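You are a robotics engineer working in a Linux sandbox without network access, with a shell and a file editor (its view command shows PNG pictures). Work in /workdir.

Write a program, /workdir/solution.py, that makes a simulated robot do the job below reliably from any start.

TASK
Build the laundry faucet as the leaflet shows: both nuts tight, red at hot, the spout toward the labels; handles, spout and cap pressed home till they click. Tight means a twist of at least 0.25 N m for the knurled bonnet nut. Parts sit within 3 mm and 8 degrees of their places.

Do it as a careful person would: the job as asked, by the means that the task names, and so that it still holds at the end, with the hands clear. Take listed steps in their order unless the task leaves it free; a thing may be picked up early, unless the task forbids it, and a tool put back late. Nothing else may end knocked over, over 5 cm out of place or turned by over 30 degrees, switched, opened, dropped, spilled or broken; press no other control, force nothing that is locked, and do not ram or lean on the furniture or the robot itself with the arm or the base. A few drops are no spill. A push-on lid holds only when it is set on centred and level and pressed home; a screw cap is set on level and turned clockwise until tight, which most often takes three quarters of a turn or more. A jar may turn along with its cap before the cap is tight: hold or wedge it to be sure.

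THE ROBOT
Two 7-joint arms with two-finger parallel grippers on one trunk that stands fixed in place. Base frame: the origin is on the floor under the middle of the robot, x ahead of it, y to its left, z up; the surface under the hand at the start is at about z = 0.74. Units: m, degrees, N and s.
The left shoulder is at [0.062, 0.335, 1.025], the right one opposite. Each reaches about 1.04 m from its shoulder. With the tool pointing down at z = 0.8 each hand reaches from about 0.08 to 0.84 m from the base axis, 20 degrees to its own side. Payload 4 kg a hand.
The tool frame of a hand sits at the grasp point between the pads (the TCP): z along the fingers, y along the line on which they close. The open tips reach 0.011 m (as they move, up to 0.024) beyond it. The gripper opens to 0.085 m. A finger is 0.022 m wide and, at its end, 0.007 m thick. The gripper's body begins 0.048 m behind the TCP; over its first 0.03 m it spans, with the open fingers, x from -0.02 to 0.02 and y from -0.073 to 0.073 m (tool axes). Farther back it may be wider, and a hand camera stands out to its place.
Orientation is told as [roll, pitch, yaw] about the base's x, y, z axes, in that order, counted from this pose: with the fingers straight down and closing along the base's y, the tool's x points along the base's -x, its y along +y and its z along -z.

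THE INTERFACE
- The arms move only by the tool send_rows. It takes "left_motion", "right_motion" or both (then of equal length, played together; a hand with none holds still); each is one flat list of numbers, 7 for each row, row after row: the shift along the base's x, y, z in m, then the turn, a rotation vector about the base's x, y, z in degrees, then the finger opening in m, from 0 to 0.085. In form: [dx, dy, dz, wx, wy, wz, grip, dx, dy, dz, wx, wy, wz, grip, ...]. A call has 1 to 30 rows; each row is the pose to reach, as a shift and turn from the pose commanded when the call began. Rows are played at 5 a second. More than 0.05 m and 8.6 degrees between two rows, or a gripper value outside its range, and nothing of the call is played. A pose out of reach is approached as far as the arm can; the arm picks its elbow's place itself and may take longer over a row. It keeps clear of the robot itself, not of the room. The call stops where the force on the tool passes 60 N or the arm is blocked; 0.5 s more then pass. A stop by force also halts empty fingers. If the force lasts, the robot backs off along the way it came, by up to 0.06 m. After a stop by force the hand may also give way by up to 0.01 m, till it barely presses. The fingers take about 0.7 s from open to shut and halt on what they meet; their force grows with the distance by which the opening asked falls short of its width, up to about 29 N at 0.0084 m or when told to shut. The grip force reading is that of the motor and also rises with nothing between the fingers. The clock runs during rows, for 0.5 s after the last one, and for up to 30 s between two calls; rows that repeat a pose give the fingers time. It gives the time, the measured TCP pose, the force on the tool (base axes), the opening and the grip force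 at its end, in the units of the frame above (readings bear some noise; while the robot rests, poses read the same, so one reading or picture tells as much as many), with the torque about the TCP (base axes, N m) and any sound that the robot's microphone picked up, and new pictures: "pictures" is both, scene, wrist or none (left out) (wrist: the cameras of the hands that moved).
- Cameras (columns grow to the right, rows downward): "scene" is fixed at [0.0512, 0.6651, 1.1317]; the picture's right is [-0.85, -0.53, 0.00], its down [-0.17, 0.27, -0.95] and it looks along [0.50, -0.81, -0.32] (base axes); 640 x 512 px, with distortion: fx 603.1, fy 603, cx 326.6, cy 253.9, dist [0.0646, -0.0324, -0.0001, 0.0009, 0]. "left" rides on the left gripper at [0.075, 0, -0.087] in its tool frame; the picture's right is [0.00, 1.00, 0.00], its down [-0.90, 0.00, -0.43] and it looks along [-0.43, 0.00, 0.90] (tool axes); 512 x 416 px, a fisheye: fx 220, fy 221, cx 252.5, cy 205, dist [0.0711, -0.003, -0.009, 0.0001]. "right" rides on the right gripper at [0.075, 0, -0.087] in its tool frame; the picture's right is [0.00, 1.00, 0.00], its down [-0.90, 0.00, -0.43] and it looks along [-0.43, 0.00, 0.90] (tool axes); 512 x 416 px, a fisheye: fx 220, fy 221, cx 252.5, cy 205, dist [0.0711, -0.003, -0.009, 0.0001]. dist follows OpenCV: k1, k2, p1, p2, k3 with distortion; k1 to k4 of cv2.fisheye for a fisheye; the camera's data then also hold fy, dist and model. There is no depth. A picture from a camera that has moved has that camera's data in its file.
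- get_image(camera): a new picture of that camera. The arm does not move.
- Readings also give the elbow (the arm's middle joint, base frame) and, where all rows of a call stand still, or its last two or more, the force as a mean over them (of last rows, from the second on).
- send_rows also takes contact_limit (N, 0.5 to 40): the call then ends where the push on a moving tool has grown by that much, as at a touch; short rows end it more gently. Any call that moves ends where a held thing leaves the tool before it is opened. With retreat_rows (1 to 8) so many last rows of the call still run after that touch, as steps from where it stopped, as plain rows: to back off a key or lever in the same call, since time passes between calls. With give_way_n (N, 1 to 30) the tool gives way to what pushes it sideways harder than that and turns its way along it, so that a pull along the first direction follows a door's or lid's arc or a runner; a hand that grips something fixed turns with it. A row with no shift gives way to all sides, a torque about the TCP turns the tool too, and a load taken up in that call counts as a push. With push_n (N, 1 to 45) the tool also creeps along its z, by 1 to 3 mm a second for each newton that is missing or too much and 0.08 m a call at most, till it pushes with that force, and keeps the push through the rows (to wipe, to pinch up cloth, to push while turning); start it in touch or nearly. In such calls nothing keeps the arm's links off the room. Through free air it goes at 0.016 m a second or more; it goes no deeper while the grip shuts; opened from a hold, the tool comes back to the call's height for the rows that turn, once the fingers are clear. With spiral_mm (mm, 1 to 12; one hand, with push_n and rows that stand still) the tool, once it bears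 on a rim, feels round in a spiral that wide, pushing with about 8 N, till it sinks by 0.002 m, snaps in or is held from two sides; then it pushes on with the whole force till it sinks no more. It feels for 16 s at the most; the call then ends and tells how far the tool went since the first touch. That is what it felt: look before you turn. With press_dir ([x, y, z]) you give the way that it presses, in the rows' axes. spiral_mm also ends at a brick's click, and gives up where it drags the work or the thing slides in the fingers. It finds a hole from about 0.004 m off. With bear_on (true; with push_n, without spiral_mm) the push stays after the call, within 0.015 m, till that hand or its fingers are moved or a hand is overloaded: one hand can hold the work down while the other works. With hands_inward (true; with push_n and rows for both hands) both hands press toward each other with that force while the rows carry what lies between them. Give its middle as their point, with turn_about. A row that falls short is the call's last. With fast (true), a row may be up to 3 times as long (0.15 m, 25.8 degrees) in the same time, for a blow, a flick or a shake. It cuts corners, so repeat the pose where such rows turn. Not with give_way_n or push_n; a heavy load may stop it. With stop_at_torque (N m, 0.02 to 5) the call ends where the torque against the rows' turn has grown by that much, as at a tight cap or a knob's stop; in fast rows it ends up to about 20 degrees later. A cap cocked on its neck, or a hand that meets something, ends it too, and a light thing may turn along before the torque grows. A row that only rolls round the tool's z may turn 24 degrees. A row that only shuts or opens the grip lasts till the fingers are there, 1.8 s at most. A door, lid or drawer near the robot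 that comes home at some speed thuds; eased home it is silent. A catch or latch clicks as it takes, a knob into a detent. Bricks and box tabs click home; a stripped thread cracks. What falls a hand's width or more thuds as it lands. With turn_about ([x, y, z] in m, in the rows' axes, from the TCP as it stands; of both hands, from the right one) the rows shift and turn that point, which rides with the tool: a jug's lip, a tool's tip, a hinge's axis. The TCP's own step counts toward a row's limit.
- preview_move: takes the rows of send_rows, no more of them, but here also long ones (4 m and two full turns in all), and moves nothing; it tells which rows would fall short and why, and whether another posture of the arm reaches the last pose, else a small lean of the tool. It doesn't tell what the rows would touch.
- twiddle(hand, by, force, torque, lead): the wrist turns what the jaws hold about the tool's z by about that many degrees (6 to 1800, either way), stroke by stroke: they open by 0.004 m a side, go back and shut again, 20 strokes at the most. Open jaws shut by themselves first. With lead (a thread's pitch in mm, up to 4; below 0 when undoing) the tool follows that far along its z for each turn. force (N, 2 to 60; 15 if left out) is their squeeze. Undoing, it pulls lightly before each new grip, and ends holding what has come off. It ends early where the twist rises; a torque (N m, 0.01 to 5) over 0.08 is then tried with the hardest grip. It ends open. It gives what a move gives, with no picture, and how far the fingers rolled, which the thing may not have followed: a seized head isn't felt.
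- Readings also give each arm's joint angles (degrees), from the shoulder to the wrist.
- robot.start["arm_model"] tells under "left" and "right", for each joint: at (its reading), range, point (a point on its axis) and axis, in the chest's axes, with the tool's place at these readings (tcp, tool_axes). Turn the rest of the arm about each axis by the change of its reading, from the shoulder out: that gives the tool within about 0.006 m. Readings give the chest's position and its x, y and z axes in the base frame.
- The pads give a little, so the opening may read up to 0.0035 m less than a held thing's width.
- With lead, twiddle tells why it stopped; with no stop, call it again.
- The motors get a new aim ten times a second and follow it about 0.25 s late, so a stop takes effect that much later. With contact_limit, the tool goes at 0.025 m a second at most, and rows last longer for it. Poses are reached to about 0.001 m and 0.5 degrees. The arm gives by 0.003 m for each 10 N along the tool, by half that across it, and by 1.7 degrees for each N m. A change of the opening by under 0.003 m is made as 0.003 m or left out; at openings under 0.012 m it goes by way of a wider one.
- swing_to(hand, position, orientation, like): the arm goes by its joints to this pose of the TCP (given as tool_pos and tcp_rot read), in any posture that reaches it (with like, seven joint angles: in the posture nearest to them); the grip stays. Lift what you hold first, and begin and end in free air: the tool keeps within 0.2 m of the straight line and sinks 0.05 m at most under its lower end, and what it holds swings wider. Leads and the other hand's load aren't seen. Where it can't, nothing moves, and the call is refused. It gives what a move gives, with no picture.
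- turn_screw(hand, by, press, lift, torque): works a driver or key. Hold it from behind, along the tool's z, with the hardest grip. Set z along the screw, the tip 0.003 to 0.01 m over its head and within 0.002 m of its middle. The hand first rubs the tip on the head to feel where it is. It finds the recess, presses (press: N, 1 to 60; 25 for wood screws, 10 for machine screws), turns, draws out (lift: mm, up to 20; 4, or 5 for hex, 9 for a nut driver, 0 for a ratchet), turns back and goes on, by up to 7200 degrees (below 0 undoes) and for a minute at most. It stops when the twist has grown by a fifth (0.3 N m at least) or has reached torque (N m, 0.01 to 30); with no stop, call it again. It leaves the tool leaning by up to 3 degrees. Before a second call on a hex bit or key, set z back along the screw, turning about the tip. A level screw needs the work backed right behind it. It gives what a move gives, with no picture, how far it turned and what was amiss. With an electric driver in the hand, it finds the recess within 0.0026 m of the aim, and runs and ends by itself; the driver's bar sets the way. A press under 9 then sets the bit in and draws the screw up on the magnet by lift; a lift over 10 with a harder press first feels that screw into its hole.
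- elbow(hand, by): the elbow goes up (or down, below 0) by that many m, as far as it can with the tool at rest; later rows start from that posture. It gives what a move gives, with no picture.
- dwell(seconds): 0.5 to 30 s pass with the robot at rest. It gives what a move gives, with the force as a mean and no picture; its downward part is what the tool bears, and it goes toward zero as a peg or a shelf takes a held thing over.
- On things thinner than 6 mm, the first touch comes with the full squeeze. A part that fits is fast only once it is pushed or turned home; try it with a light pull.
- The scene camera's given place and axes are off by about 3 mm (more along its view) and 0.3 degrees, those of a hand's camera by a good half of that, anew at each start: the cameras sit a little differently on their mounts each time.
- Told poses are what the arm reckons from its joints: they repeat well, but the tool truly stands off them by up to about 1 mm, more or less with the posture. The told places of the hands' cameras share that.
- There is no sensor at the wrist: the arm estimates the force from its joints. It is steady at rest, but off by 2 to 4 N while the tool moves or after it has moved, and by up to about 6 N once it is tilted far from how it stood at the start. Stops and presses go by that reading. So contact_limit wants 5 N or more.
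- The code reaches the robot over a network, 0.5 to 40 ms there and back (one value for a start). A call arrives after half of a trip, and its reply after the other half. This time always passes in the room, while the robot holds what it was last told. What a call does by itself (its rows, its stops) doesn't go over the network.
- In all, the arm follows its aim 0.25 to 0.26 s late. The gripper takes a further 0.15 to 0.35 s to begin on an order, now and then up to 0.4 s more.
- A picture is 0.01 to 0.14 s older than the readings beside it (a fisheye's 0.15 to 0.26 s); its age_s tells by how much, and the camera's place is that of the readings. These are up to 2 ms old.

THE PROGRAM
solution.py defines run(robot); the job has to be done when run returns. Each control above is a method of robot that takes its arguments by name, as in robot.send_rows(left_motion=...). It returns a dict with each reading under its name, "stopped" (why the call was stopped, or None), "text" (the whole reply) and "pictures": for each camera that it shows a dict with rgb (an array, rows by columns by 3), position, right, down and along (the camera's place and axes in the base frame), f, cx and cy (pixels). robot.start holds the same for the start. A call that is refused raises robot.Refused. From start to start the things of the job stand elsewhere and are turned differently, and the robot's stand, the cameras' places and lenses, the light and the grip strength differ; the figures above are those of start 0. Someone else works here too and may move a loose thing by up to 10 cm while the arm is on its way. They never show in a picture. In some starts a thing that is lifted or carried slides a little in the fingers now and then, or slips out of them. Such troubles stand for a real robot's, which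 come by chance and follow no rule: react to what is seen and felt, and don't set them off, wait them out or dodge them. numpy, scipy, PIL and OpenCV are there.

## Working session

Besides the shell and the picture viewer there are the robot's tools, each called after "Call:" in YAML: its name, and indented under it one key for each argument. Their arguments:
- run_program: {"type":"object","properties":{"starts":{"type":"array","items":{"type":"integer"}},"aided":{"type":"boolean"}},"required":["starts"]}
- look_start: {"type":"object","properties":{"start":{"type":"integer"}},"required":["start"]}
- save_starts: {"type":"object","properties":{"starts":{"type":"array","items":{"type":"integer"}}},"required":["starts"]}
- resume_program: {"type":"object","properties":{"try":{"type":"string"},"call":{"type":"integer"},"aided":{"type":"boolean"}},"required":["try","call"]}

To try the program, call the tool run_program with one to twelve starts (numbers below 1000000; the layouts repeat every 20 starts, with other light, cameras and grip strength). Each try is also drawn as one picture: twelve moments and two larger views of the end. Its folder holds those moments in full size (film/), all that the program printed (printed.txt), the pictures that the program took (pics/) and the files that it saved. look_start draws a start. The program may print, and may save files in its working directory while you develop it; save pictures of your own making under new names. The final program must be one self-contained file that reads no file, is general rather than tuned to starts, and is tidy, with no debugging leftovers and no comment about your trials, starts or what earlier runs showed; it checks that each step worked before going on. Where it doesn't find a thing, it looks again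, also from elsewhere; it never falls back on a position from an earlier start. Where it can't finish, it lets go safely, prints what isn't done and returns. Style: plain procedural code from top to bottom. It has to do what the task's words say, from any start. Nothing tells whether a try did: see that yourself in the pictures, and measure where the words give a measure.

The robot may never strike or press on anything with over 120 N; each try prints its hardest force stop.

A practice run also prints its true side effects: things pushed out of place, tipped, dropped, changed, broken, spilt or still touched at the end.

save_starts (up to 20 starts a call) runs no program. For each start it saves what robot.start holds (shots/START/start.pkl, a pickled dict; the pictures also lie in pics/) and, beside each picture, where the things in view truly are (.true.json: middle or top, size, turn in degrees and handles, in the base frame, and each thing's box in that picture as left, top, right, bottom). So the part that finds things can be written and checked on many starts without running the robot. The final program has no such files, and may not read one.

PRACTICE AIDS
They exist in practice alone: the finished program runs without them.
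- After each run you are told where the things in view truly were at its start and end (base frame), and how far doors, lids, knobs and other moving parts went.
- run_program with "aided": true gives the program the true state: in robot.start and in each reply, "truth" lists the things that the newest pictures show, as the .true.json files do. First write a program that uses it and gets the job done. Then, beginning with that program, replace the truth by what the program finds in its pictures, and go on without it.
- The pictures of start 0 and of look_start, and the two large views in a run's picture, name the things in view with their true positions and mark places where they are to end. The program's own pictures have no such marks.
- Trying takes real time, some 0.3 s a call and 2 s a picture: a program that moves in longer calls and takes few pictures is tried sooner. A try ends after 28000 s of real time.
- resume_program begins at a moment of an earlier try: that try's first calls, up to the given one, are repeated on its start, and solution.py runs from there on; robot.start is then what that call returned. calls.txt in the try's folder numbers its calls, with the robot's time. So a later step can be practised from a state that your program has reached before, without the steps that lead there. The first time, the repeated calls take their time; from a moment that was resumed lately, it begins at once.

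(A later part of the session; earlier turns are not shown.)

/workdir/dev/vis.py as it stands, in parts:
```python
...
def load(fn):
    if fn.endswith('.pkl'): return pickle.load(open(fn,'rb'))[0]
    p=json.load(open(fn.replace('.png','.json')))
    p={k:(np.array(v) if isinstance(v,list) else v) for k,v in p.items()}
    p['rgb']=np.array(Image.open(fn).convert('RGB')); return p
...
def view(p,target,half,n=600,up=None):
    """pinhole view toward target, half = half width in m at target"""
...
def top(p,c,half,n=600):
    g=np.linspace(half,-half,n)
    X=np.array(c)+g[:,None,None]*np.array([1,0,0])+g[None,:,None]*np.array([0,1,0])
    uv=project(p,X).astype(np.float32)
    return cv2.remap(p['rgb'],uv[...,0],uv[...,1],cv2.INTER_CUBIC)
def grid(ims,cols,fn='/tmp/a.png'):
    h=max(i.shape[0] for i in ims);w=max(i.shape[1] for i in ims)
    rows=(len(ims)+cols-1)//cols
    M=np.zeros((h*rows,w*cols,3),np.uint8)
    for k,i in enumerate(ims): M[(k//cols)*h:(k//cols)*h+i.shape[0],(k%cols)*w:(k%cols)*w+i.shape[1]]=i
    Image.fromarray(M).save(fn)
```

```bash
cd /workdir; cat dev/p3.py; cat dev/try2.py; cat dev/vis.py dev/dv.py
```

```text
# ---------------------------------------------------------------- moving the arms

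def tool_axes(yaw, lean=0.0):
    """The tool's axes at this yaw, leaned about the line on which the fingers close."""
    return turn(UP * yaw) @ turn([0, lean, 0]) @ DOWN_POSE


def tip_length(opening):
    """How far the finger tips reach beyond the TCP at this opening."""
    return float(np.interp(opening, [0, 0.02, 0.04, 0.06, 0.085], [0.024, 0.0241, 0.0226, 0.0190, 0.0108]))


def reading(hand, name):
    return np.array(world["reply"][hand + "_" + name], float)


def measured_axes(hand):
    return Rotation.from_euler("xyz", reading(hand, "tcp_rot"), degrees=True).as_matrix() @ DOWN_POSE


def take_reply(hand, reply, exact):
    """Notes a reply and keeps the estimate of the commanded pose in step with the readings."""
    world["reply"], arm = reply, world[hand]
    position, axes = reading(hand, "tool_pos"), measured_axes(hand)
    if not exact or np.linalg.norm(position - arm["position"]) > 0.003:
        arm["samples"] = 0
        arm["yaw"] += wrap(bearing(axes[:, 1]) - 90 - arm["yaw"])
        arm["position"], arm["axes"] = position, axes
    elif arm["free"]:
        arm["samples"] = min(arm["samples"] + 1, 8)
        error = Rotation.from_matrix(axes @ arm["axes"].T).as_rotvec(degrees=True)
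        arm["position"] = arm["position"] + (position - arm["position"]) / arm["samples"]
        arm["axes"] = turn(error / arm["samples"]) @ arm["axes"]
    return reply


def move(hand, position, yaw=None, grip=None, lean=None, step=0.045, rest=0, free=True, **options):
    """Moves the TCP in a straight line; what is left out stays as it is."""
    arm = world[hand]
    yaw, lean = arm["yaw"] if yaw is None else yaw, arm["lean"] if lean is None else lean
    arm["grip"], arm["free"] = arm["grip"] if grip is None else float(np.clip(grip, 0, 0.085)), free
    start, start_yaw, start_lean = arm["position"], arm["yaw"], arm["lean"]
    angle = np.hypot(yaw - start_yaw, lean - start_lean)
    count = max(1, int(np.ceil(max(np.linalg.norm(position - start) / step, angle / 7.8))))
    for shares in np.array_split(np.arange(1, count + 1) / count, int(np.ceil(count / 22))):
        rows = []
        for share in shares:
            point = start + share * (position - start)
            angles = start_yaw + share * (yaw - start_yaw), start_lean + share * (lean - start_lean)
            spin = Rotation.from_matrix(tool_axes(*angles) @ arm["axes"].T).as_rotvec(degrees=True)
            rows += [*(point - arm["position"]), *spin, arm["grip"]]
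        rows += rows[-7:] * (rest if shares[-1] == 1 else 0)
        reply = world["robot"].send_rows(**{hand + "_motion": [float(v) for v in rows]}, pictures="none", **options)
        arm.update(position=point, yaw=angles[0], lean=angles[1], axes=tool_axes(*angles))
        take_reply(hand, reply, not reply["stopped"] and "push_n" not in options)
        log(hand, position, options)  #dbg
        if reply["stopped"]:
            break
    return reply


def set_grip(hand, opening):
    return move(hand, world[hand]["position"], grip=opening, free=False)


def rise(hand, z, **options):
    position = world[hand]["position"]
    return move(hand, at(position, max(z, position[2])), **options)


def settle(hand, position):
    """Corrects the small error with which the arm reaches a pose."""
    for _ in range(3):
        error = at(position - reading(hand, "tool_pos"), 0)
        if np.linalg.norm(error) < 0.0003:
            break
        move(hand, world[hand]["position"] + error, free=False)


def look(hand):
    picture = world["robot"].get_image(camera=hand)["pictures"][hand]
    world["shots"] = world.get("shots", 0) + 1  #dbg
    pickle.dump((picture, world[hand]["mount"], world.get("tag"), hand, reading(hand, "tool_pos"), reading(hand, "tcp_rot"), reading(hand, "width"), world["reply"].get("truth")), open("v%03d.pkl" % world["shots"], "wb"))  #dbg
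    return make_view(picture, world[hand]["mount"])


def camera_over(point, z, yaw):
    """Where the TCP, at this height, has to be for the camera to stand straight over the point."""
    return at(point, z) + CAMERA_IN_TOOL[0] * heading(yaw)


def go_home(hand):
    """Swings the arm to its waiting place, in a posture that leaves the wrist room to turn."""
    side = SIDE[hand]
    reply = world["robot"].swing_to(hand=hand, position=[0.40, 0.34 * side, 1.03], orientation=[0, 0, 90 * side],
                                    like=[0, 15, 0, 100, 0, 65, 90])
    world[hand].update(yaw=90.0 * side, lean=0.0)
    take_reply(hand, reply, False)
import pickle  #dbg
def log(hand, position, options):  #dbg
    r = world["reply"]  #dbg
    extra = [l for l in r["text"].split("\n") if not l.startswith(("left", "right", "chest", "clock", "truth")) and l.strip()]  #dbg
    extra += [l for l in r["text"].split("\n") if "sound" in l and l not in extra]  #dbg
    print("   t%.1f" % r["clock"], hand[0], np.round(reading(hand, "tool_pos") * 1e3, 1), "e", np.round((reading(hand, "tool_pos") - position) * 1e3, 1), r[hand + "_tcp_rot"], "F", r[hand + "_ft_force"], "w", r[hand + "_width"], options or "", " ".join(extra)[:330])  #dbg

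def truth(name):
    r=world['robot'].get_image(camera='scene')
    for t in r['truth']:
        if t['name']==name: print('TRUTH',t['name'],t['centre'],t['tilt'],t['yaw'],t['foot_top_z'])
def calibrate(hand):
    s=SIDE[hand]; P=[]; body=world['body']
    for yaw,z in [(90,0.93),(30,0.845),(120,0.845),(210,0.845)]:
        move(hand,camera_over(body_point(body,0,-0.02,0),z,s*yaw),s*yaw,rest=2); v=look(hand); P.append(v['picture'])
        if len(P)==1: body=find_body(v)
    world[hand]['mount'],world['body'],ok=fit_mount(P,body)
    move(hand,at(body,0.93),s*90)
K={'seat':(.0098,.009,.0085,.0035,.0185),'cartridge':(.0098,.04,.015,.027,0),'nut':(.0186,.017,.016,.004,0),'handle':(.0186,.029,.029,.010,0),
   'plug':(.0094,.016,.015,.0095,0),'collar':(.0173,.018,.017,.007,0),'float':(.0069,.023,.022,.015,0),'cap':(.0151,.032,.026,.010,0)}
def pick(hand,kind,c,yaw):
    r,H,zr,tip,g=K[kind]; world['tag']=kind+' over'; print('PICK',kind)
    for attempt in range(3):
        zl=0.82 if hand=='left' else 0.855
        move(hand,camera_over(c,max(0.89,world[hand]['position'][2]),yaw),yaw,2*r+0.02)
        move(hand,camera_over(c,zl,yaw),rest=2)
        c,rr,sh=fit_ring(look(hand),at(c,TRAY+zr),r,.02); print(' ring',c,rr,sh)
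        move(hand,at(c,zl)); z=TRAY+tip+tip_length(2*r)
        move(hand,at(c,z),step=0.02); settle(hand,at(c,z))
        set_grip(hand,g); print(' grip',reading(hand,'width'),reading(hand,'grasp_force'))
        off=c-reading(hand,'tool_pos'); off[2]=TRAY-reading(hand,'tool_pos')[2]
        world['tag']=kind+' grasped'; look(hand)
        rep=move(hand,at(c,0.885),step=0.03)
        if not rep['stopped']: break
    off=tool_axes(yaw).T@off; off[1]=0; print(' off',off)
    return off
def aim(hand,along,z,r,yaw,zl,tag):
    body=world['body']; c=body_point(body,along,0,z); world['tag']=tag
    rise(hand,zl+0.02)
    move(hand,camera_over(c,max(zl+0.02,world[hand]['position'][2]),yaw),yaw); move(hand,camera_over(c,zl,yaw),rest=2)
    v=look(hand); body,sh=fit_body(v,body); world['body']=body; c0=body_point(body,along,0,z)
    c,rr,s2=fit_ring(v,c0,r,.002); print(' aim',tag,body,sh,(c-c0)*1e3,rr,s2)
    return c if s2>0.6 else c0
def put(hand,off,c,z0,z1,**kw):
    o=tool_axes(world[hand]['yaw'])@off
    move(hand,at(c-o,world[hand]['position'][2]))
    move(hand,at(c,z0+0.002)-o,step=0.015); settle(hand,c-o)
    rep=move(hand,at(world[hand]['position'],z1-o[2]),step=0.002,contact_limit=6,free=False,rest=1)
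    print(' FOOT',reading(hand,'tool_pos')[2]+o[2]); return rep
def push(hand,off,n,rows=8,**kw):
    move(hand,world[hand]['position'],rest=rows,push_n=n,**kw); print(' FOOT after push',n,reading(hand,'tool_pos')[2]+(tool_axes(0)@off)[2])
def leave(hand,w,z):
    set_grip(hand,w); rise(hand,z,step=0.03)
def run(robot):
    world.update(robot=robot,reply=robot.start)
    np.set_printoptions(suppress=True,linewidth=200)
    T={}
    for t in robot.start['truth']: T.setdefault(t['name'],[]).append(np.array(t['centre'])); 
    tb=[t for t in robot.start['truth'] if t['name']=='faucet body'][0]; ts=[t for t in robot.start['truth'] if t['name']=='swing spout'][0]
    world['body']=np.array(tb['centre'][:2]+[tb['yaw']])
    for h in SIDE:
        world[h]=dict(position=reading(h,'tool_pos'),axes=measured_axes(h),yaw=90.*SIDE[h],lean=0.,grip=.085,samples=0,free=True,mount=np.zeros(6))
    world['right']['mount']=np.array([-0.28e-3,1.21e-3,3.36e-3,0.32,-0.07,-0.03]); world['left']['mount']=np.array([-1.62e-3,1.91e-3,-0.89e-3,-0.06,0.37,0.1])
    world['body']=np.array([0.464,-0.07,20.5])
    L,R='left','right'; V=VALVE_SPACING
    T={'spout collar':[[0.556,-0.326,0]],'faucet handle':[[0.559,0.227,0],[0.554,0.142,0]],'red':[[0.351,-0.34,0]],'blue':[[0.358,-0.4,0]],'float':[[0.486,-0.334,0]],'cap':[[0.419,-0.357,0]]}
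    off=pick(R,'collar',T['spout collar'][0],-90); c=aim(R,0,CENTRE_TOP,.0128,-159.5,0.89,'collar aim')
    put(R,off,c,CENTRE_TOP,0.78); push(R,off,8); leave(R,.045,0.9); truth('spout collar')
    move(R,np.array([0.40,-0.34,1.0]),-90)
    for i,a in enumerate((-V,V)):
        off=pick(L,'handle',T['faucet handle'][i],90); c=aim(L,a,0.841,.004,90,0.90,'handle aim')
        put(L,off,c,0.841,0.80); truth('faucet handle'); push(L,off,15); push(L,off,30); leave(L,.05,0.92); truth('faucet handle')
    move(L,np.array([0.40,0.34,1.0]),90)
    for n,a in (('red',-V),('blue',V)):
        off=pick(R,'plug',T[n][0],-90); c=aim(R,a,0.852,.0072,-90,0.905,'plug aim')
        put(R,off,c,0.853,0.83); push(R,off,10); push(R,off,20); leave(R,.03,0.92); truth(n+' index plug')
    world['tag']='spout over'; hub=np.array([.561,-.456,.828]); yaw=-173
    move(R,camera_over(hub,0.92,yaw),yaw,0.035); move(R,camera_over(hub,0.865,yaw),rest=2)
    hub,rr,sh=fit_ring(look(R),hub,.0072,.01); print(hub,rr,sh)
    p=at(hub+0.042*heading(yaw),0.806); move(R,at(p,0.865)); move(R,p,step=0.02); settle(R,p); world['tag']='spout pre'; look(R)
    set_grip(R,0); world['tag']='spout grasped'; print(fit_ring(look(R),hub,.0072,.005),reading(R,'width'))
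    off=tool_axes(yaw).T@(at(hub,TRAY)-reading(R,'tool_pos'))
    rep=move(R,at(p,0.93),step=0.02,rest=2); world['tag']='spout lifted'; v=look(R); truth('swing spout')
    e=reading(R,'tool_pos')+measured_axes(R)@off+UP*.084; print('inhand',(fit_ring(v,e,.0072,.005)[0]-e)*1e3)
    yaw=world['body'][2]-90
    c=aim(R,0,CENTRE_TOP,.0095,yaw,0.93,'spout aim')
    put(R,off,c,CENTRE_TOP,0.78); truth('swing spout'); push(R,off,8); leave(R,.035,0.94); truth('swing spout')
    set_grip(R,0); world['tag']='spout top'; move(R,camera_over(c,0.92,yaw),rest=2); print(c,fit_ring(look(R),at(c,0.88),.0072,.005))
    move(R,at(c,0.92)); move(R,at(c,0.89),step=0.003,contact_limit=6,free=False); o=np.array([0,0,.024+.084]); push(R,o,15); push(R,o,30); rise(R,0.94); truth('swing spout')
    off=pick(R,'float',T['float'][0],-90); c=aim(R,0,0.876,.0072,-90,0.93,'float aim')
    put(R,off,c,0.876,0.862); leave(R,.03,0.94); truth('breaker float')
    off=pick(R,'cap',T['cap'][0],-90); c=aim(R,0,0.876,.0072,-90,0.935,'cap aim')
    put(R,off,c,0.882,0.85); push(R,off,15); push(R,off,30); leave(R,.045,0.96); truth('breaker cap')
    world['tag']='end'; move(R,camera_over(c,0.94,-90),rest=2); look(R)
    move(R,np.array([0.40,-0.34,1.0]),-90)
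import numpy as np, cv2, pickle, json
from PIL import Image
def load(fn):
    if fn.endswith('.pkl'): return pickle.load(open(fn,'rb'))[0]
    p=json.load(open(fn.replace('.png','.json')))
    p={k:(np.array(v) if isinstance(v,list) else v) for k,v in p.items()}
    p['rgb']=np.array(Image.open(fn).convert('RGB')); return p
def project(p,X):
    X=np.asarray(X,float); d=X-p['position']
    x,y,z=d@p['right'],d@p['down'],d@p['along']
    k=p['dist']
    if p['model']=='fisheye':
        r=np.hypot(x,y)+1e-12; t=np.arctan2(r,z); t2=t*t
        s=t*(1+t2*(k[0]+t2*(k[1]+t2*(k[2]+t2*k[3]))))/r
        return np.stack([p['cx']+p['f']*s*x,p['cy']+p['fy']*s*y],-1)
    x=x/z;y=y/z;r2=x*x+y*y;s=1+r2*(k[0]+r2*(k[1]+r2*k[4]))
    return np.stack([p['cx']+p['f']*(x*s+2*k[2]*x*y+k[3]*(r2+2*x*x)),p['cy']+p['fy']*(y*s+k[2]*(r2+2*y*y)+2*k[3]*x*y)],-1)
def view(p,target,half,n=600,up=None):
    """pinhole view toward target, half = half width in m at target"""
    a=np.array(target,float)-p['position']; a/=np.linalg.norm(a)
    up=np.array([0,0,1.]) if up is None else np.array(up,float)
    r=np.cross(a,up); r/=np.linalg.norm(r); d=np.cross(a,r)
    g=np.linspace(-half,half,n)
    X=np.array(target)+g[None,:,None]*r+g[:,None,None]*d
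    uv=project(p,X).astype(np.float32)
    return cv2.remap(p['rgb'],uv[...,0],uv[...,1],cv2.INTER_CUBIC)
def top(p,c,half,n=600):
    g=np.linspace(half,-half,n)
    X=np.array(c)+g[:,None,None]*np.array([1,0,0])+g[None,:,None]*np.array([0,1,0])
    uv=project(p,X).astype(np.float32)
    return cv2.remap(p['rgb'],uv[...,0],uv[...,1],cv2.INTER_CUBIC)
def grid(ims,cols,fn='/tmp/a.png'):
    h=max(i.shape[0] for i in ims);w=max(i.shape[1] for i in ims)
    rows=(len(ims)+cols-1)//cols
    M=np.zeros((h*rows,w*cols,3),np.uint8)
    for k,i in enumerate(ims): M[(k//cols)*h:(k//cols)*h+i.shape[0],(k%cols)*w:(k%cols)*w+i.shape[1]]=i
    Image.fromarray(M).save(fn)
import sys,glob,pickle
sys.path.insert(0,'/workdir')
import numpy as np, cv2, vis
np.set_printoptions(precision=2,suppress=True,linewidth=200)
def shots(run,tag=None):
    out=[]
    for fn in sorted(glob.glob(f'/workdir/runs/{run}*/v[0-9]*.pkl')):
        x=pickle.load(open(fn,'rb'))
        if tag is None or (x[2] and tag in x[2]): out.append(dict(fn=fn,picture=x[0],mount=x[1],tag=x[2],hand=x[3],pos=x[4],rot=x[5],width=x[6],truth=x[7]))
    return out
def label(im,t):
    im=np.ascontiguousarray(im).astype(np.uint8); cv2.putText(im,t,(3,14),0,.5,(255,255,0),1); return im
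```

```bash
cd /workdir; ls runs/006_start0 | head -60; cat runs/006_start0/printed.txt | cut -c1-260 | sed -n 95,190p
```

```text
calls.txt
film
film.png
pics
printed.txt
solution.py
v001.pkl
v002.pkl
v003.pkl
v004.pkl
v005.pkl
v006.pkl
v007.pkl
v008.pkl
v009.pkl
v010.pkl
v011.pkl
v012.pkl
v013.pkl
v014.pkl
v015.pkl
v016.pkl
v017.pkl
v018.pkl
v019.pkl
v020.pkl
v021.pkl
v022.pkl
v023.pkl
v024.pkl
v025.pkl
v026.pkl
v027.pkl
v028.pkl
 ring [ 0.35102482 -0.3392294   0.759     ] 0.009297087135961791 0.9888888888888889
   t552.4 r [ 351.6 -338.7  855.2] e [0.6 0.5 0.2] [-0.1, -0.2, -90.1] F [1.5, 0.7, 0.0] w 0.0388  
   t553.7 r [ 350.7 -339.4  777.6] e [-0.3 -0.2  0. ] [-0.2, 0.0, -90.1] F [0.0, 0.0, 1.0] w 0.0388  
   t554.5 r [ 351.7 -338.6  777.8] e [0.4 0.5 0.2] [-0.1, 0.0, -90.1] F [-0.6, 0.0, 0.5] w 0.0388  
   t555.2 r [ 350.9 -339.4  777.8] e [0.3 0.3 0.2] [-0.1, 0.0, -90.1] F [0.2, 0.0, 0.8] w 0.0388  
   t556.5 r [ 350.9 -339.4  777.8] e [0.3 0.3 0.2] [-0.1, 0.0, -90.1] F [0.1, 0.0, 1.0] w 0.0189  
 grip 0.0189 28.9
   t557.9 r [ 350.6 -339.2  884.5] e [-0.4  0.  -0.5] [-0.1, 0.0, -90.2] F [0.5, 2.5, -0.3] w 0.0189  
 off [0.0001706 0.        0.0338   ]
   t558.6 r [ 350.9 -339.   924.8] e [-0.1  0.2 -0.2] [-0.1, 0.0, -90.1] F [2.5, 1.1, -0.5] w 0.0189  
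   t560.8 r [ 416.1 -165.   924.9] e [ 0.1 -1.1 -0.1] [0.0, 0.0, -90.1] F [0.1, 0.5, 1.3] w 0.0189  
   t562.7 r [ 416.5 -163.6  905.1] e [0.5 0.3 0.1] [0.0, 0.0, -90.0] F [0.9, 0.3, 0.8] w 0.0189  
 aim plug aim [ 0.46384958 -0.06900489 20.38997205] 0.9342105263157895 [ 2.57100874 -1.26076046  0.        ] 0.0069216443064133906 0.34444444444444444
   t563.8 r [416.4 -85.9 905.2] e [0.2 1.  0.2] [0.0, 0.0, -90.1] F [1.4, 0.1, 0.8] w 0.0189  
   t564.8 r [416.4 -86.9 888.9] e [ 0.2 -0.   0.1] [0.0, 0.0, -90.1] F [-1.4, 1.2, -0.1] w 0.0189  
   t567.4 r [416.7 -86.6 874.5] e [ 0.4  0.3 10.7] [0.0, 0.0, -90.1] F [1.0, -2.4, 1.0] w 0.0189 {'contact_limit': 6} stopped in row 10 (right hand): the force on the tool changed by as much as was asked; the commanded pose now lies on the row's line, as far a
 FOOT 0.8407
   t569.7 r [417.1 -86.2 874. ] e [ 0.4  0.4 -0.5] [0.2, 0.1, -90.1] F [0.4, -1.4, 10.0] w 0.0189 {'push_n': 10} 
 FOOT after push 10 0.8402
   t572.0 r [418.1 -85.5 873.2] e [ 1.   0.7 -0.8] [0.4, 0.3, -90.0] F [0.3, -0.2, 20.1] w 0.0189 {'push_n': 20} 
 FOOT after push 20 0.8393999999999999
   t574.1 r [416.4 -86.8 863.2] e [ -1.7  -1.3 -10. ] [-0.4, -0.2, -90.0] F [0.9, 1.0, 0.9] w 0.0296  
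   t575.0 r [416.6 -87.1 921. ] e [ 0.2 -0.3  1. ] [-0.1, -0.1, -90.1] F [0.5, 0.2, -0.1] w 0.0296  
TRUTH red index plug [0.418, -0.087, 0.849] 0 -82.0 [0.841, 0.857]
PICK plug
   t578.2 r [ 358.9 -474.7  920.7] e [ 0.9  0.3 -0.3] [-0.2, -0.1, -90.0] F [0.6, 0.2, 1.7] w 0.0388  
   t580.2 r [ 357.4 -474.8  854.4] e [-0.6  0.2 -0.6] [-0.1, -0.1, -90.1] F [1.3, -0.3, 0.7] w 0.0388  
 ring [ 0.35788595 -0.39902063  0.759     ] 0.0091246867778071 0.7444444444444445
   t581.2 r [ 357.4 -398.9  854.7] e [-0.5  0.1 -0.3] [0.2, 0.0, -89.6] F [1.7, -0.3, 2.1] w 0.0388  
   t582.5 r [ 357.3 -398.9  777.4] e [-0.6  0.1 -0.2] [0.2, 0.2, -89.6] F [-1.1, -0.3, 1.5] w 0.0388  
   t583.2 r [ 358.  -399.6  777.2] e [-0.4 -0.5 -0.4] [0.0, 0.0, -90.1] F [-0.5, -0.7, 0.3] w 0.0388  
   t584.0 r [ 358.1 -399.6  777.2] e [-0.1 -1.1 -0.4] [0.0, 0.0, -90.0] F [0.4, -0.8, 0.2] w 0.0388  
   t584.7 r [ 357.7 -398.5  777.1] e [-0.3 -0.5 -0.5] [0.0, 0.0, -90.0] F [1.1, -0.6, 1.1] w 0.0388  
   t586.0 r [ 358.1 -398.3  777.3] e [ 0.1 -0.3 -0.3] [0.0, 0.0, -90.0] F [0.3, 0.0, 1.4] w 0.0189  
 grip 0.0189 28.2
   t587.4 r [ 357.5 -399.2  884.8] e [-0.4 -0.2 -0.2] [0.0, 0.0, -90.0] F [2.8, 0.4, 0.2] w 0.0189  
 off [-0.00072063  0.          0.0333    ]
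   t588.2 r [ 357.8 -399.   925.5] e [-0.   0.1  0.5] [0.0, 0.0, -90.0] F [-0.3, 0.2, 0.6] w 0.0189  
   t590.2 r [ 511.2 -126.5  924.6] e [-0.3 -0.2 -0.5] [-0.1, -0.1, -90.0] F [1.7, -0.8, -0.7] w 0.0189  
   t591.3 r [ 511.4 -127.4  905.4] e [-0.1 -1.1  0.4] [0.0, 0.0, -90.0] F [0.6, -1.4, 1.2] w 0.0189  
 aim plug aim [ 0.46407994 -0.06873698 20.37601692] 0.9078947368421053 [ 0.27779492 -0.9293531   0.        ] 0.007157006658460332 0.9555555555555556
   t592.3 r [511.8 -51.5 904.2] e [-0.2 -0.2 -0.9] [0.0, -0.2, -90.1] F [-0.6, 0.8, -0.6] w 0.0189  
   t593.2 r [512.3 -51.1 888.5] e [0.3 0.2 0.2] [0.0, 0.0, -90.0] F [0.3, 0.6, 1.3] w 0.0189  
   t593.9 r [512.2 -51.1 888.4] e [0.5 0.3 0.1] [0.0, 0.0, -90.0] F [0.5, 0.6, 1.2] w 0.0189  
   t595.6 r [512.  -51.5 882.3] e [ 0.3 -0.1 19. ] [0.0, 0.0, -90.0] F [-0.3, -0.7, 3.0] w 0.0189 {'contact_limit': 6} stopped in row 6 (right hand): the force on the tool changed by as much as was asked; the commanded pose now lies on the row's line, as far a
 FOOT 0.849
   t597.9 r [512.2 -51.3 882.2] e [ 0.2  0.2 -0.1] [0.2, 0.0, -90.1] F [-2.5, -1.6, 9.8] w 0.0189 {'push_n': 10} 
 FOOT after push 10 0.8489
   t600.2 r [512.2 -51.3 882.2] e [0. 0. 0.] [0.4, 0.1, -90.1] F [-4.2, -2.9, 20.8] w 0.0189 {'push_n': 20} 
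 FOOT after push 20 0.8489
   t601.9 r [513.9 -51.1 879.2] e [ 1.7  0.2 -3. ] [0.1, 0.3, -90.1] F [1.7, 0.8, 13.6] w 0.0304  
   t602.8 r [511.8 -51.5 912.6] e [-2.1 -0.4 -7.4] [-0.7, -0.2, -90.1] F [0.9, -0.7, 0.4] w 0.0296  
TRUTH blue index plug [0.512, -0.052, 0.857] 0 -83.0 [0.849, 0.865]
   t606.3 r [ 486.3 -464.7  920.3] e [-0.3  0.4  0.3] [0.0, -0.1, -172.7] F [0.5, -1.1, -1.2] w 0.0348  
   t607.6 r [ 486.7 -464.1  864.6] e [ 0.1  1.  -0.4] [0.0, -0.1, -173.2] F [0.4, 0.5, -1.1] w 0.0348  
[ 0.56051153 -0.45580728  0.828     ] 0.007150180644438522 1.0
   t609.2 r [ 518.6 -462.1  865. ] e [-0.2 -1.2  0. ] [-0.1, -0.1, -173.2] F [-0.2, 1.8, 1.2] w 0.0348  
   t610.3 r [ 518.6 -462.1  805.9] e [-0.2 -1.2 -0.1] [0.0, -0.1, -173.2] F [1.4, 1.1, 0.5] w 0.0348  
   t611.0 r [ 518.4 -460.5  805.9] e [-0.6 -0.5 -0.1] [0.0, -0.1, -173.2] F [0.1, 0.8, 1.0] w 0.0348  
   t611.7 r [ 518.4 -460.6  805.8] e [-1.  -0.1 -0.2] [0.0, -0.1, -173.2] F [0.0, 0.8, 1.0] w 0.0348  
   t612.6 r [ 519.8 -461.   806. ] e [-0.  -0.2  0. ] [-0.1, -0.1, -173.2] F [-0.2, 0.7, 2.5] w 0.0348  
   t613.9 r [ 519.8 -461.1  805.9] e [-0.  -0.3 -0.1] [-0.1, -0.1, -173.2] F [0.2, 0.7, 2.4] w 0.0156  
(array([ 0.56151138, -0.45561219,  0.828     ]), np.float64(0.007401865638928203), 0.7222222222222222) 0.0156
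   t616.3 r [ 518.3 -461.3  929.9] e [-0.5 -0.4 -0.1] [0.0, -0.1, -173.2] F [1.3, 0.9, -0.2] w 0.0156  
TRUTH swing spout [0.498, -0.464, 0.91] 0 -83.0 [0.868, 0.952]
inhand [1.08210821 0.15280944 0.        ]
   t617.1 r [ 518.7 -461.3  949.5] e [-0.  -0.3 -0.5] [0.0, -0.1, -173.2] F [1.9, 1.5, -1.2] w 0.0156  
   t620.5 r [ 489.8 -138.4  949.7] e [-0.4  0.6 -0.3] [-0.2, -0.1, -69.5] F [-1.1, -0.6, -4.6] w 0.016  
   t621.6 r [ 489.4 -139.7  929.6] e [-0.8 -0.7 -0.4] [0.0, 0.0, -69.6] F [1.1, 1.7, 0.0] w 0.016  
 aim spout aim [ 0.46388337 -0.06896358 20.29891645] 0.9210526315789473 [-0.09443965 -0.25427126  0.        ] 0.009067904941966803 0.7555555555555555
   t622.5 r [ 478.4 -108.   929.7] e [ 0.  -0.4 -0.3] [0.0, 0.1, -69.6] F [0.4, 1.0, -1.1] w 0.016  
   t623.8 r [ 479.1 -108.5  872.4] e [ 0.7 -0.9  0.5] [0.0, 0.1, -69.6] F [1.6, -2.7, 1.6] w 0.016  
   t624.5 r [ 478.8 -108.2  872.7] e [ 1.1 -1.4  0.7] [0.1, -0.2, -69.7] F [1.8, -3.6, 0.5] w 0.016  
   t625.3 r [ 478.7 -108.2  872.7] e [ 1.4 -2.   0.7] [0.1, -0.2, -69.7] F [1.8, -3.6, 0.4] w 0.016  
   t626.0 r [ 478.6 -108.   872.8] e [ 1.7 -2.4  0.8] [0.1, -0.4, -69.8] F [2.2, -4.5, 0.7] w 0.016  
   t627.2 r [ 478.6 -107.9  872.9] e [ 0.   0.1 31. ] [0.2, -0.1, -69.6] F [0.9, -0.9, -1.6] w 0.016 {'contact_limit': 6} stopped in row 3 (right hand): the force on the tool changed by as much as was asked; the commanded pose now lies on the row's line, as fa
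 FOOT 0.811
TRUTH swing spout [0.485, -0.127, 0.849] 2 20.0 [0.805, 0.894]
   t629.5 r [ 479.5 -110.3  870.1] e [ 0.9 -2.4 -2.8] [0.2, -0.1, -69.7] F [1.2, -3.8, 5.1] w 0.016 {'push_n': 8} 
 FOOT after push 8 0.8082
   t631.2 r [ 478.7 -108.5  867.1] e [-0.8  1.8 -3. ] [-0.3, -0.2, -69.6] F [1.1, -0.7, 0.8] w 0.0348  
   t633.0 r [ 479.1 -107.6  939.8] e [ 0.4  0.9 -0.2] [0.1, 0.3, -69.6] F [0.5, 0.0, 1.9] w 0.0348  
TRUTH swing spout [0.489, -0.137, 0.823] 20 20.0 [0.757, 0.889]
   t634.3 r [ 479.4 -107.8  939.7] e [ 0.3 -0.2 -0.1] [0.2, -0.2, -69.6] F [0.4, -0.3, 1.6] w 0.0  
   t635.4 r [ 490.1 -140.2  920.2] e [ 0.2 -0.7  0.2] [0.2, -0.1, -69.6] F [1.1, 0.0, 1.6] w 0.0  
[ 0.46378893 -0.06921785  0.808     ] (array([ 0.4634649 , -0.07117444,  0.88      ]), np.float64(0.007204233586009747), 0.5222222222222223)
   t636.4 r [463.9 -69.3 919.9] e [ 0.1 -0.1 -0.1] [-0.3, -0.3, -69.8] F [2.3, 0.7, 0.3] w 0.0  
   t638.8 r [464.3 -68.9 899.4] e [0.5 0.3 9.4] [-0.3, -0.2, -69.7] F [1.6, 1.7, 1.9] w 0.0 {'contact_limit': 6} stopped in row 10 (right hand): the force on the tool changed by as much as was asked; the commanded pose now lies on the row's line, as far along 
   t641.2 r [466.6 -68.4 898.9] e [ 2.3  0.5 -0.5] [0.8, -0.3, -69.8] F [1.7, -1.8, 15.8] w 0.0 {'push_n': 15} 
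 FOOT after push 15 0.7909
   t643.5 r [469.  -67.3 898.5] e [ 2.4  1.1 -0.4] [1.0, 0.0, -69.8] F [2.7, -1.8, 28.8] w 0.0 {'push_n': 30} 
 FOOT after push 30 0.7905
   t644.2 r [463.1 -69.3 921. ] e [ -5.9  -2.  -19. ] [-1.4, 0.4, -69.8] F [-0.3, 0.0, 0.1] w 0.0  
TRUTH swing spout [0.491, -0.136, 0.822] 20 21.0 [0.755, 0.889]
PICK float
   t646.4 r [ 486.6 -408.7  920.8] e [ 0.6  0.3 -0.2] [-0.1, 0.5, -89.7] F [0.8, 0.8, 0.1] w 0.034  
```

```bash
cd /workdir; cat runs/006_start0/calls.txt | cut -c1-140 | tail -130; python3 -c "
import json;d=json.load(open('shots/0/pics/000_right.true.json')) if False else None
"; ls shots/0 shots/0/pics
```

```text
249 551.5 s get_image
250 552.4 s send_rows
251 553.7 s send_rows
252 554.5 s send_rows
253 555.2 s send_rows
254 556.5 s send_rows
255 556.5 s get_image
256 557.9 s send_rows
257 558.6 s send_rows
258 560.8 s send_rows
259 562.7 s send_rows
260 562.7 s get_image
261 563.8 s send_rows
262 564.8 s send_rows
263 567.4 s send_rows
264 569.7 s send_rows
265 572.0 s send_rows
266 574.1 s send_rows
267 575.0 s send_rows
268 575.1 s get_image
269 578.2 s send_rows
270 580.2 s send_rows
271 580.2 s get_image
272 581.2 s send_rows
273 582.5 s send_rows
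274 583.2 s send_rows
275 584.0 s send_rows
276 584.7 s send_rows
277 586.0 s send_rows
278 586.0 s get_image
279 587.4 s send_rows
280 588.2 s send_rows
281 590.2 s send_rows
282 591.3 s send_rows
283 591.3 s get_image
284 592.3 s send_rows
285 593.2 s send_rows
286 593.9 s send_rows
287 595.6 s send_rows
288 597.9 s send_rows
289 600.2 s send_rows
290 601.9 s send_rows
291 602.8 s send_rows
292 602.8 s get_image
293 606.3 s send_rows
294 607.6 s send_rows
295 607.7 s get_image
296 609.2 s send_rows
297 610.3 s send_rows
298 611.0 s send_rows
299 611.7 s send_rows
300 612.6 s send_rows
301 612.6 s get_image
302 613.9 s send_rows
303 614.0 s get_image
304 616.3 s send_rows
305 616.3 s get_image
306 616.4 s get_image
307 617.1 s send_rows
308 620.5 s send_rows
309 621.6 s send_rows
310 621.6 s get_image
311 622.5 s send_rows
312 623.8 s send_rows
313 624.5 s send_rows
314 625.3 s send_rows
315 626.0 s send_rows
316 627.2 s send_rows
317 627.2 s get_image
318 629.5 s send_rows
319 631.2 s send_rows
320 633.0 s send_rows
321 633.1 s get_image
322 634.3 s send_rows
323 635.4 s send_rows
324 635.4 s get_image
325 636.4 s send_rows
326 638.8 s send_rows
327 641.2 s send_rows
328 643.5 s send_rows
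329 644.2 s send_rows
330 644.2 s get_image
331 646.4 s send_rows
332 647.7 s send_rows
333 647.7 s get_image
334 648.6 s send_rows
335 650.0 s send_rows
336 650.7 s send_rows
337 651.4 s send_rows
338 652.1 s send_rows
339 653.5 s send_rows
340 653.5 s get_image
341 655.0 s send_rows
342 655.9 s send_rows
343 657.4 s send_rows
344 658.5 s send_rows
345 658.5 s get_image
346 659.6 s send_rows
347 660.4 s send_rows
348 661.1 s send_rows
349 661.8 s send_rows
350 662.5 s send_rows
351 665.0 s send_rows
352 666.2 s send_rows
353 667.1 s send_rows
354 667.1 s get_image
355 669.5 s send_rows
356 670.8 s send_rows
357 670.8 s get_image
358 671.8 s send_rows
359 673.1 s send_rows
360 674.9 s send_rows
361 674.9 s get_image
362 676.2 s send_rows
363 677.3 s send_rows
364 679.6 s send_rows
365 681.5 s send_rows
366 681.5 s get_image
367 682.4 s send_rows
368 683.4 s send_rows
369 684.1 s send_rows
370 686.0 s send_rows
371 688.4 s send_rows
372 690.7 s send_rows
373 692.3 s send_rows
374 693.7 s send_rows
375 693.7 s get_image
376 695.0 s send_rows
377 695.0 s get_image
378 696.7 s send_rows
shots/0:
pics
start.pkl

shots/0/pics:
000_left.json
000_left.png
000_left.true.json
000_right.json
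000_right.png
000_right.true.json
000_scene.json
000_scene.png
000_scene.true.json
```

```bash
cd /workdir; tail -50 runs/004_start0/solution.py | cut -c1-240; grep -n -i "spout" runs/004_start0/printed.txt | cut -c1-200; tail -30 runs/004_start0/printed.txt | cut -c1-200; cat shots/0/pics/000_right.true.json | head -c 3000
```

```text
        if r['stopped']: print('stopped',r['stopped'][:80]); S[h]=None
        if m==n or r['stopped']: break
    return r
def snap(h,name):
    r=S['robot'].get_image(camera=h)
    pickle.dump((r['pictures'][h],{k:v for k,v in S['r'].items() if k!='pictures'}),open(name+'.pkl','wb'))
    return r
def over(h,c,z,yaw,grip=0.085):
    o=rot([0,0,yaw])@np.array([0.075,0,0])
    return go(h,[c[0]-o[0],c[1]-o[1],z],[0,0,yaw],grip)
def run(robot):
    S['robot']=robot; note(robot.start)
    T={}
    for t in robot.start['truth']:
        T.setdefault(t['name'],[]).append(np.array(t['centre']))
    T['swing spout']=[np.array([0.561,-0.456,0.79])]
    h='left'; p=np.array([0.45,0.15,0.9])
    def show(tag): print(tag,np.round((pose(h)[0]-p)*1e3,1),S['r'][h+'_tcp_rot'],S['r'][h+'_ft_force'])
    go(h,p,[0,0,60],0.085); show('arrive')
    for i in range(2): go(h,p,[0,0,60],0.085); show('zero')
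    for i in range(4): p=p+[0.0002,0,0]; go(h,p,[0,0,60],0.085); show('x0.2')
    for i in range(4): p=p+[0,0,-0.001]; go(h,p,[0,0,60],0.085); show('z1')
    for i in range(4): p=p+[0,0,-0.005]; go(h,p,[0,0,60],0.085); show('z5')
    for i in range(3): p=p+[0,0,-0.005]; go(h,p,[0,0,60],0.085,step=0.001,contact_limit=6); show('z5 slow')
    for i in range(2): go(h,p,[0,0,60],0.085,hold=6); show('hold')
    for h,o,s,parts in [('left','right',1,[('rubber valve seat',.02,.009,.0035),('valve cartridge',.008,.04,.028),('knurled bonnet nut',.038,.017,.008),('faucet handle',.038,.029,.018)]),
                      ('right','left',-1,[('red index plug',.019,.016,.011),('breaker cap',.031,.032,.016),('breaker float',.014,.023,.015),('spout collar',.035,.018,.009),('swing spout',.022,.084,.072)])]:
        go(h,[0.45,s*0.3,1.0],[0,0,s*60],0.085)
        Rv=np.array([[0,0,1],[s,0,0],[0,s,0]]).T
        r=note(robot.swing_to(hand=o,position=[0.42,0.03*s,0.92],orientation=[float(v) for v in rpy_of(Rv)])); S[o]=None
        print(r['text'] if s==1 else '')
        for n,w,H,tipz in parts:
            c=T[n][0]; k=n.replace(' ','_'); yaw=s*90 if n!='swing spout' else 7
            tip=0.024 if w<0.03 else 0.023
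            go(h,[c[0],c[1],0.92],[0,0,yaw],0.085)
            over(h,c,0.744+H+0.04,yaw); snap(h,k+'_over')
            go(h,[c[0],c[1],0.744+H+0.04],[0,0,yaw],w+0.02)
            z=0.744+tipz+tip
            go(h,[c[0],c[1],z],[0,0,yaw],w+0.02,step=0.015); snap(h,k+'_pre')
            r=go(h,[c[0],c[1],z],[0,0,yaw],0.0); print(n,r[h+'_width'],r[h+'_grasp_force'],r[h+'_ft_force'],r[h+'_tool_pos'])
            r=go(h,[c[0],c[1],0.9],[0,0,yaw],0.0,step=0.02); print('  lifted',r[h+'_width'],r[h+'_grasp_force'],r[h+'_ft_force']); snap(h,k+'_held')
            go(h,[0.42,s*0.25,1.05],[0,0,s*90],0.0)
            go(h,[0.42,s*0.05,1.05],[0,0,s*90],0.0); snap(o,k+'_side')
            go(h,[0.42,s*0.25,1.05],[0,0,s*90],0.0)
            go(h,[c[0],c[1],0.9],[0,0,yaw],0.0)
            go(h,[c[0],c[1],z],[0,0,yaw],0.0,step=0.015)
            go(h,[c[0],c[1],z],[0,0,yaw],w+0.02)
            go(h,[c[0],c[1],0.92],[0,0,yaw],w+0.02)
        go(h,[0.45,s*0.35,1.05],[0,0,s*30],0.085)
        r=note(robot.swing_to(hand=o,position=[0.45,-0.35*s,1.05],orientation=[0,0,-30*s],like=robot.start[o+'_joint angles'])); S[o]=None
58:spout collar 0.0348 28.5 [2.3, -0.7, -1.4] [0.5555, -0.3263, 0.7757]
60:swing spout 0.024 29.0 [1.2, 0.4, 1.1] [0.5602, -0.4562, 0.8403]
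right_tool_pos: [0.4203, 0.0301, 0.9199]
right_tcp_rot: [65.8, 90.0, -24.4]
right_ft_force: [0.0, -1.2, 4.4]
right_moment: [-0.79, -0.07, 0.26]
right_width: 0.0852
right_grasp_force: 0.1
right_joint angles: [-37.6, 101.3, -76.3, 118.8, -27.8, 8.8, 134.9]
right_elbow: [0.382, -0.5902, 0.9481]
chest position: [0.0, 0.0, 1.0249]
chest axes: [[1.0, 0.0, 0.0], [0.0, 1.0, 0.0], [0.0, 0.0, 1.0]]
rubber valve seat 0.0172 29.1 [1.4, 2.1, 0.8] [0.3505, 0.24, 0.7715]
  lifted 0.0172 28.5 [-0.3, 1.9, 0.6]
valve cartridge 0.008 28.7 [1.7, 2.0, 1.8] [0.4155, 0.236, 0.7961]
  lifted 0.008 29.4 [1.3, 1.0, 0.7]
knurled bonnet nut 0.0381 29.1 [1.5, 3.5, 3.1] [0.484, 0.2322, 0.7751]
  lifted 0.0381 29.0 [-0.6, 2.0, 0.1]
faucet handle 0.0381 28.5 [-0.4, 2.5, 1.4] [0.5592, 0.2266, 0.7848]
stopped stopped in row 5 (left hand): the held thing left the tool; the commanded pose i
  lifted 0.0 21.1 [1.0, 1.6, -0.3]

red index plug 0.0189 28.6 [2.0, 0.7, 0.8] [0.3503, -0.3399, 0.779]
  lifted 0.0189 28.7 [1.2, -0.1, -0.1]
breaker cap 0.0308 29.3 [2.3, -2.9, 1.0] [0.418, -0.3572, 0.7827]
  lifted 0.0308 28.5 [1.2, 0.4, -0.3]
breaker float 0.0139 28.4 [-0.2, -0.9, 0.7] [0.4853, -0.3341, 0.7828]
  lifted 0.0139 29.3 [2.5, -0.4, 1.0]
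spout collar 0.0348 28.5 [2.3, -0.7, -1.4] [0.5555, -0.3263, 0.7757]
  lifted 0.0348 28.7 [0.7, -1.1, -1.1]
swing spout 0.024 29.0 [1.2, 0.4, 1.1] [0.5602, -0.4562, 0.8403]
  lifted 0.024 28.8 [0.4, -0.4, -1.6]
{"time_s": 0.0, "things": [{"name": "faucet body", "centre": [0.465, -0.07, 0.776], "size": [0.2, 0.12, 0.072], "yaw": 20.0, "tilt": 0, "foot_top_z": [0.74, 0.812], "box": [283, 117, 359, 224]}, {"name": "rubber valve seat", "centre": [0.351, 0.24, 0.748], "size": [0.02, 0.02, 0.009], "yaw": -93.0, "tilt": 0, "foot_top_z": [0.744, 0.753], "box": [437, 129, 446, 139]}, {"name": "valve cartridge", "centre": [0.416, 0.236, 0.764], "size": [0.02, 0.02, 0.04], "yaw": -93.0, "tilt": 0, "foot_top_z": [0.744, 0.784], "box": [431, 154, 446, 165]}, {"name": "red index plug", "centre": [0.351, -0.34, 0.752], "size": [0.019, 0.019, 0.016], "yaw": -83.0, "tilt": 0, "foot_top_z": [0.744, 0.76], "box": [188, 113, 199, 123]}, {"name": "rubber valve seat", "centre": [0.346, 0.155, 0.748], "size": [0.02, 0.02, 0.009], "yaw": -93.0, "tilt": 0, "foot_top_z": [0.744, 0.753], "box": [412, 122, 422, 132]}, {"name": "valve cartridge", "centre": [0.411, 0.151, 0.764], "size": [0.02, 0.02, 0.04], "yaw": -93.0, "tilt": 0, "foot_top_z": [0.744, 0.784], "box": [406, 149, 421, 160]}, {"name": "blue index plug", "centre": [0.358, -0.4, 0.752], "size": [0.019, 0.019, 0.016], "yaw": -83.0, "tilt": 0, "foot_top_z": [0.744, 0.76], "box": [161, 118, 172, 130]}, {"name": "spout collar", "centre": [0.556, -0.326, 0.753], "size": [0.035, 0.035, 0.018], "yaw": -83.0, "tilt": 0, "foot_top_z": [0.744, 0.761], "box": [200, 203, 216, 220]}, {"name": "breaker float", "centre": [0.486, -0.334, 0.755], "size": [0.014, 0.014, 0.023], "yaw": -83.0, "tilt": 0, "foot_top_z": [0.744, 0.767], "box": [198, 177, 206,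 187]}, {"name": "knurled bonnet nut", "centre": [0.484, 0.232, 0.752], "size": [0.038, 0.038, 0.017], "yaw": -93.0, "tilt": 0, "foot_top_z": [0.744, 0.761], "box": [420, 176, 436, 193]}, {"name": "faucet handle", "centre": [0.559, 0.227, 0.758], "size": [0.038, 0.038, 0.029], "yaw": -93.0, "tilt": 0, "foot_top_z": [0.744, 0.773], "box": [412, 203, 430, 221]}, {"name": "knurled bonnet nut", "centre": [0.479, 0.147, 0.752], "size": [0.038, 0.038, 0.017], "yaw": -93.0, "tilt": 0, "foot_top_z": [0.744, 0.761], "box": [396, 173, 413, 190]}, {"name": "faucet handle", "centre": [0.554, 0.142, 0.758], "size": [0.038, 0.038, 0.029], "yaw": -93.0, "tilt": 0, "foot_top_z": [0.744, 0.773], "box": [388, 201, 406, 219]}, {"name": "swing spout", "centre": [0.499, -0.464, 0.786], "size": [0.031, 0.155, 0.084], "yaw": -83.0, "tilt": 0, "foot_top_z": [0.744, 0.828], "handles": [[0.561, -0.456, 0.794]], "box": [126, 157, 160, 234]}, {"name": "breaker cap", "centre": [0.419, -0.357, 0.76], "size": [0.031, 0.031, 0.032], "yaw": -83.0, "tilt": 0, "foot_top_z": [0.744, 0.775], "box": [178, 143, 196, 162]}, {"name": "teal valve tray", "centre": [0.454, 0.198, 0.746], "size": [0.25, 0.31, 0.012], "yaw": -93.0, "tilt": 0, "foot_top_z": [0.74, 0.752], "box": [358, 94, 473, 230]}]}
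```

```bash
cd /workdir/dev; cat > /tmp/v.py <<'E'
import sys; sys.path.insert(0,'/workdir/dev')
import vis,pickle,numpy as np
ims=[]
p,r=pickle.load(open('/workdir/runs/004_start0/swing_spout_side.pkl','rb'))
ims.append(vis.view(p,[0.42,-0.05,1.0],0.11,600))
p,r=pickle.load(open('/workdir/runs/004_start0/breaker_cap_side.pkl','rb'))
ims.append(vis.view(p,[0.42,-0.05,1.03],0.04,600))
p,r=pickle.load(open('/workdir/runs/004_start0/breaker_float_side.pkl','rb'))
ims.append(vis.view(p,[0.42,-0.05,1.03],0.04,600))
p,r=pickle.load(open('/workdir/runs/004_start0/swing_spout_over.pkl','rb'))
ims.append(vis.top(p,[0.52,-0.456,0.8],0.1,600))
vis.grid(ims,2)
E
python3 /tmp/v.py
```

```text
(no output)
```

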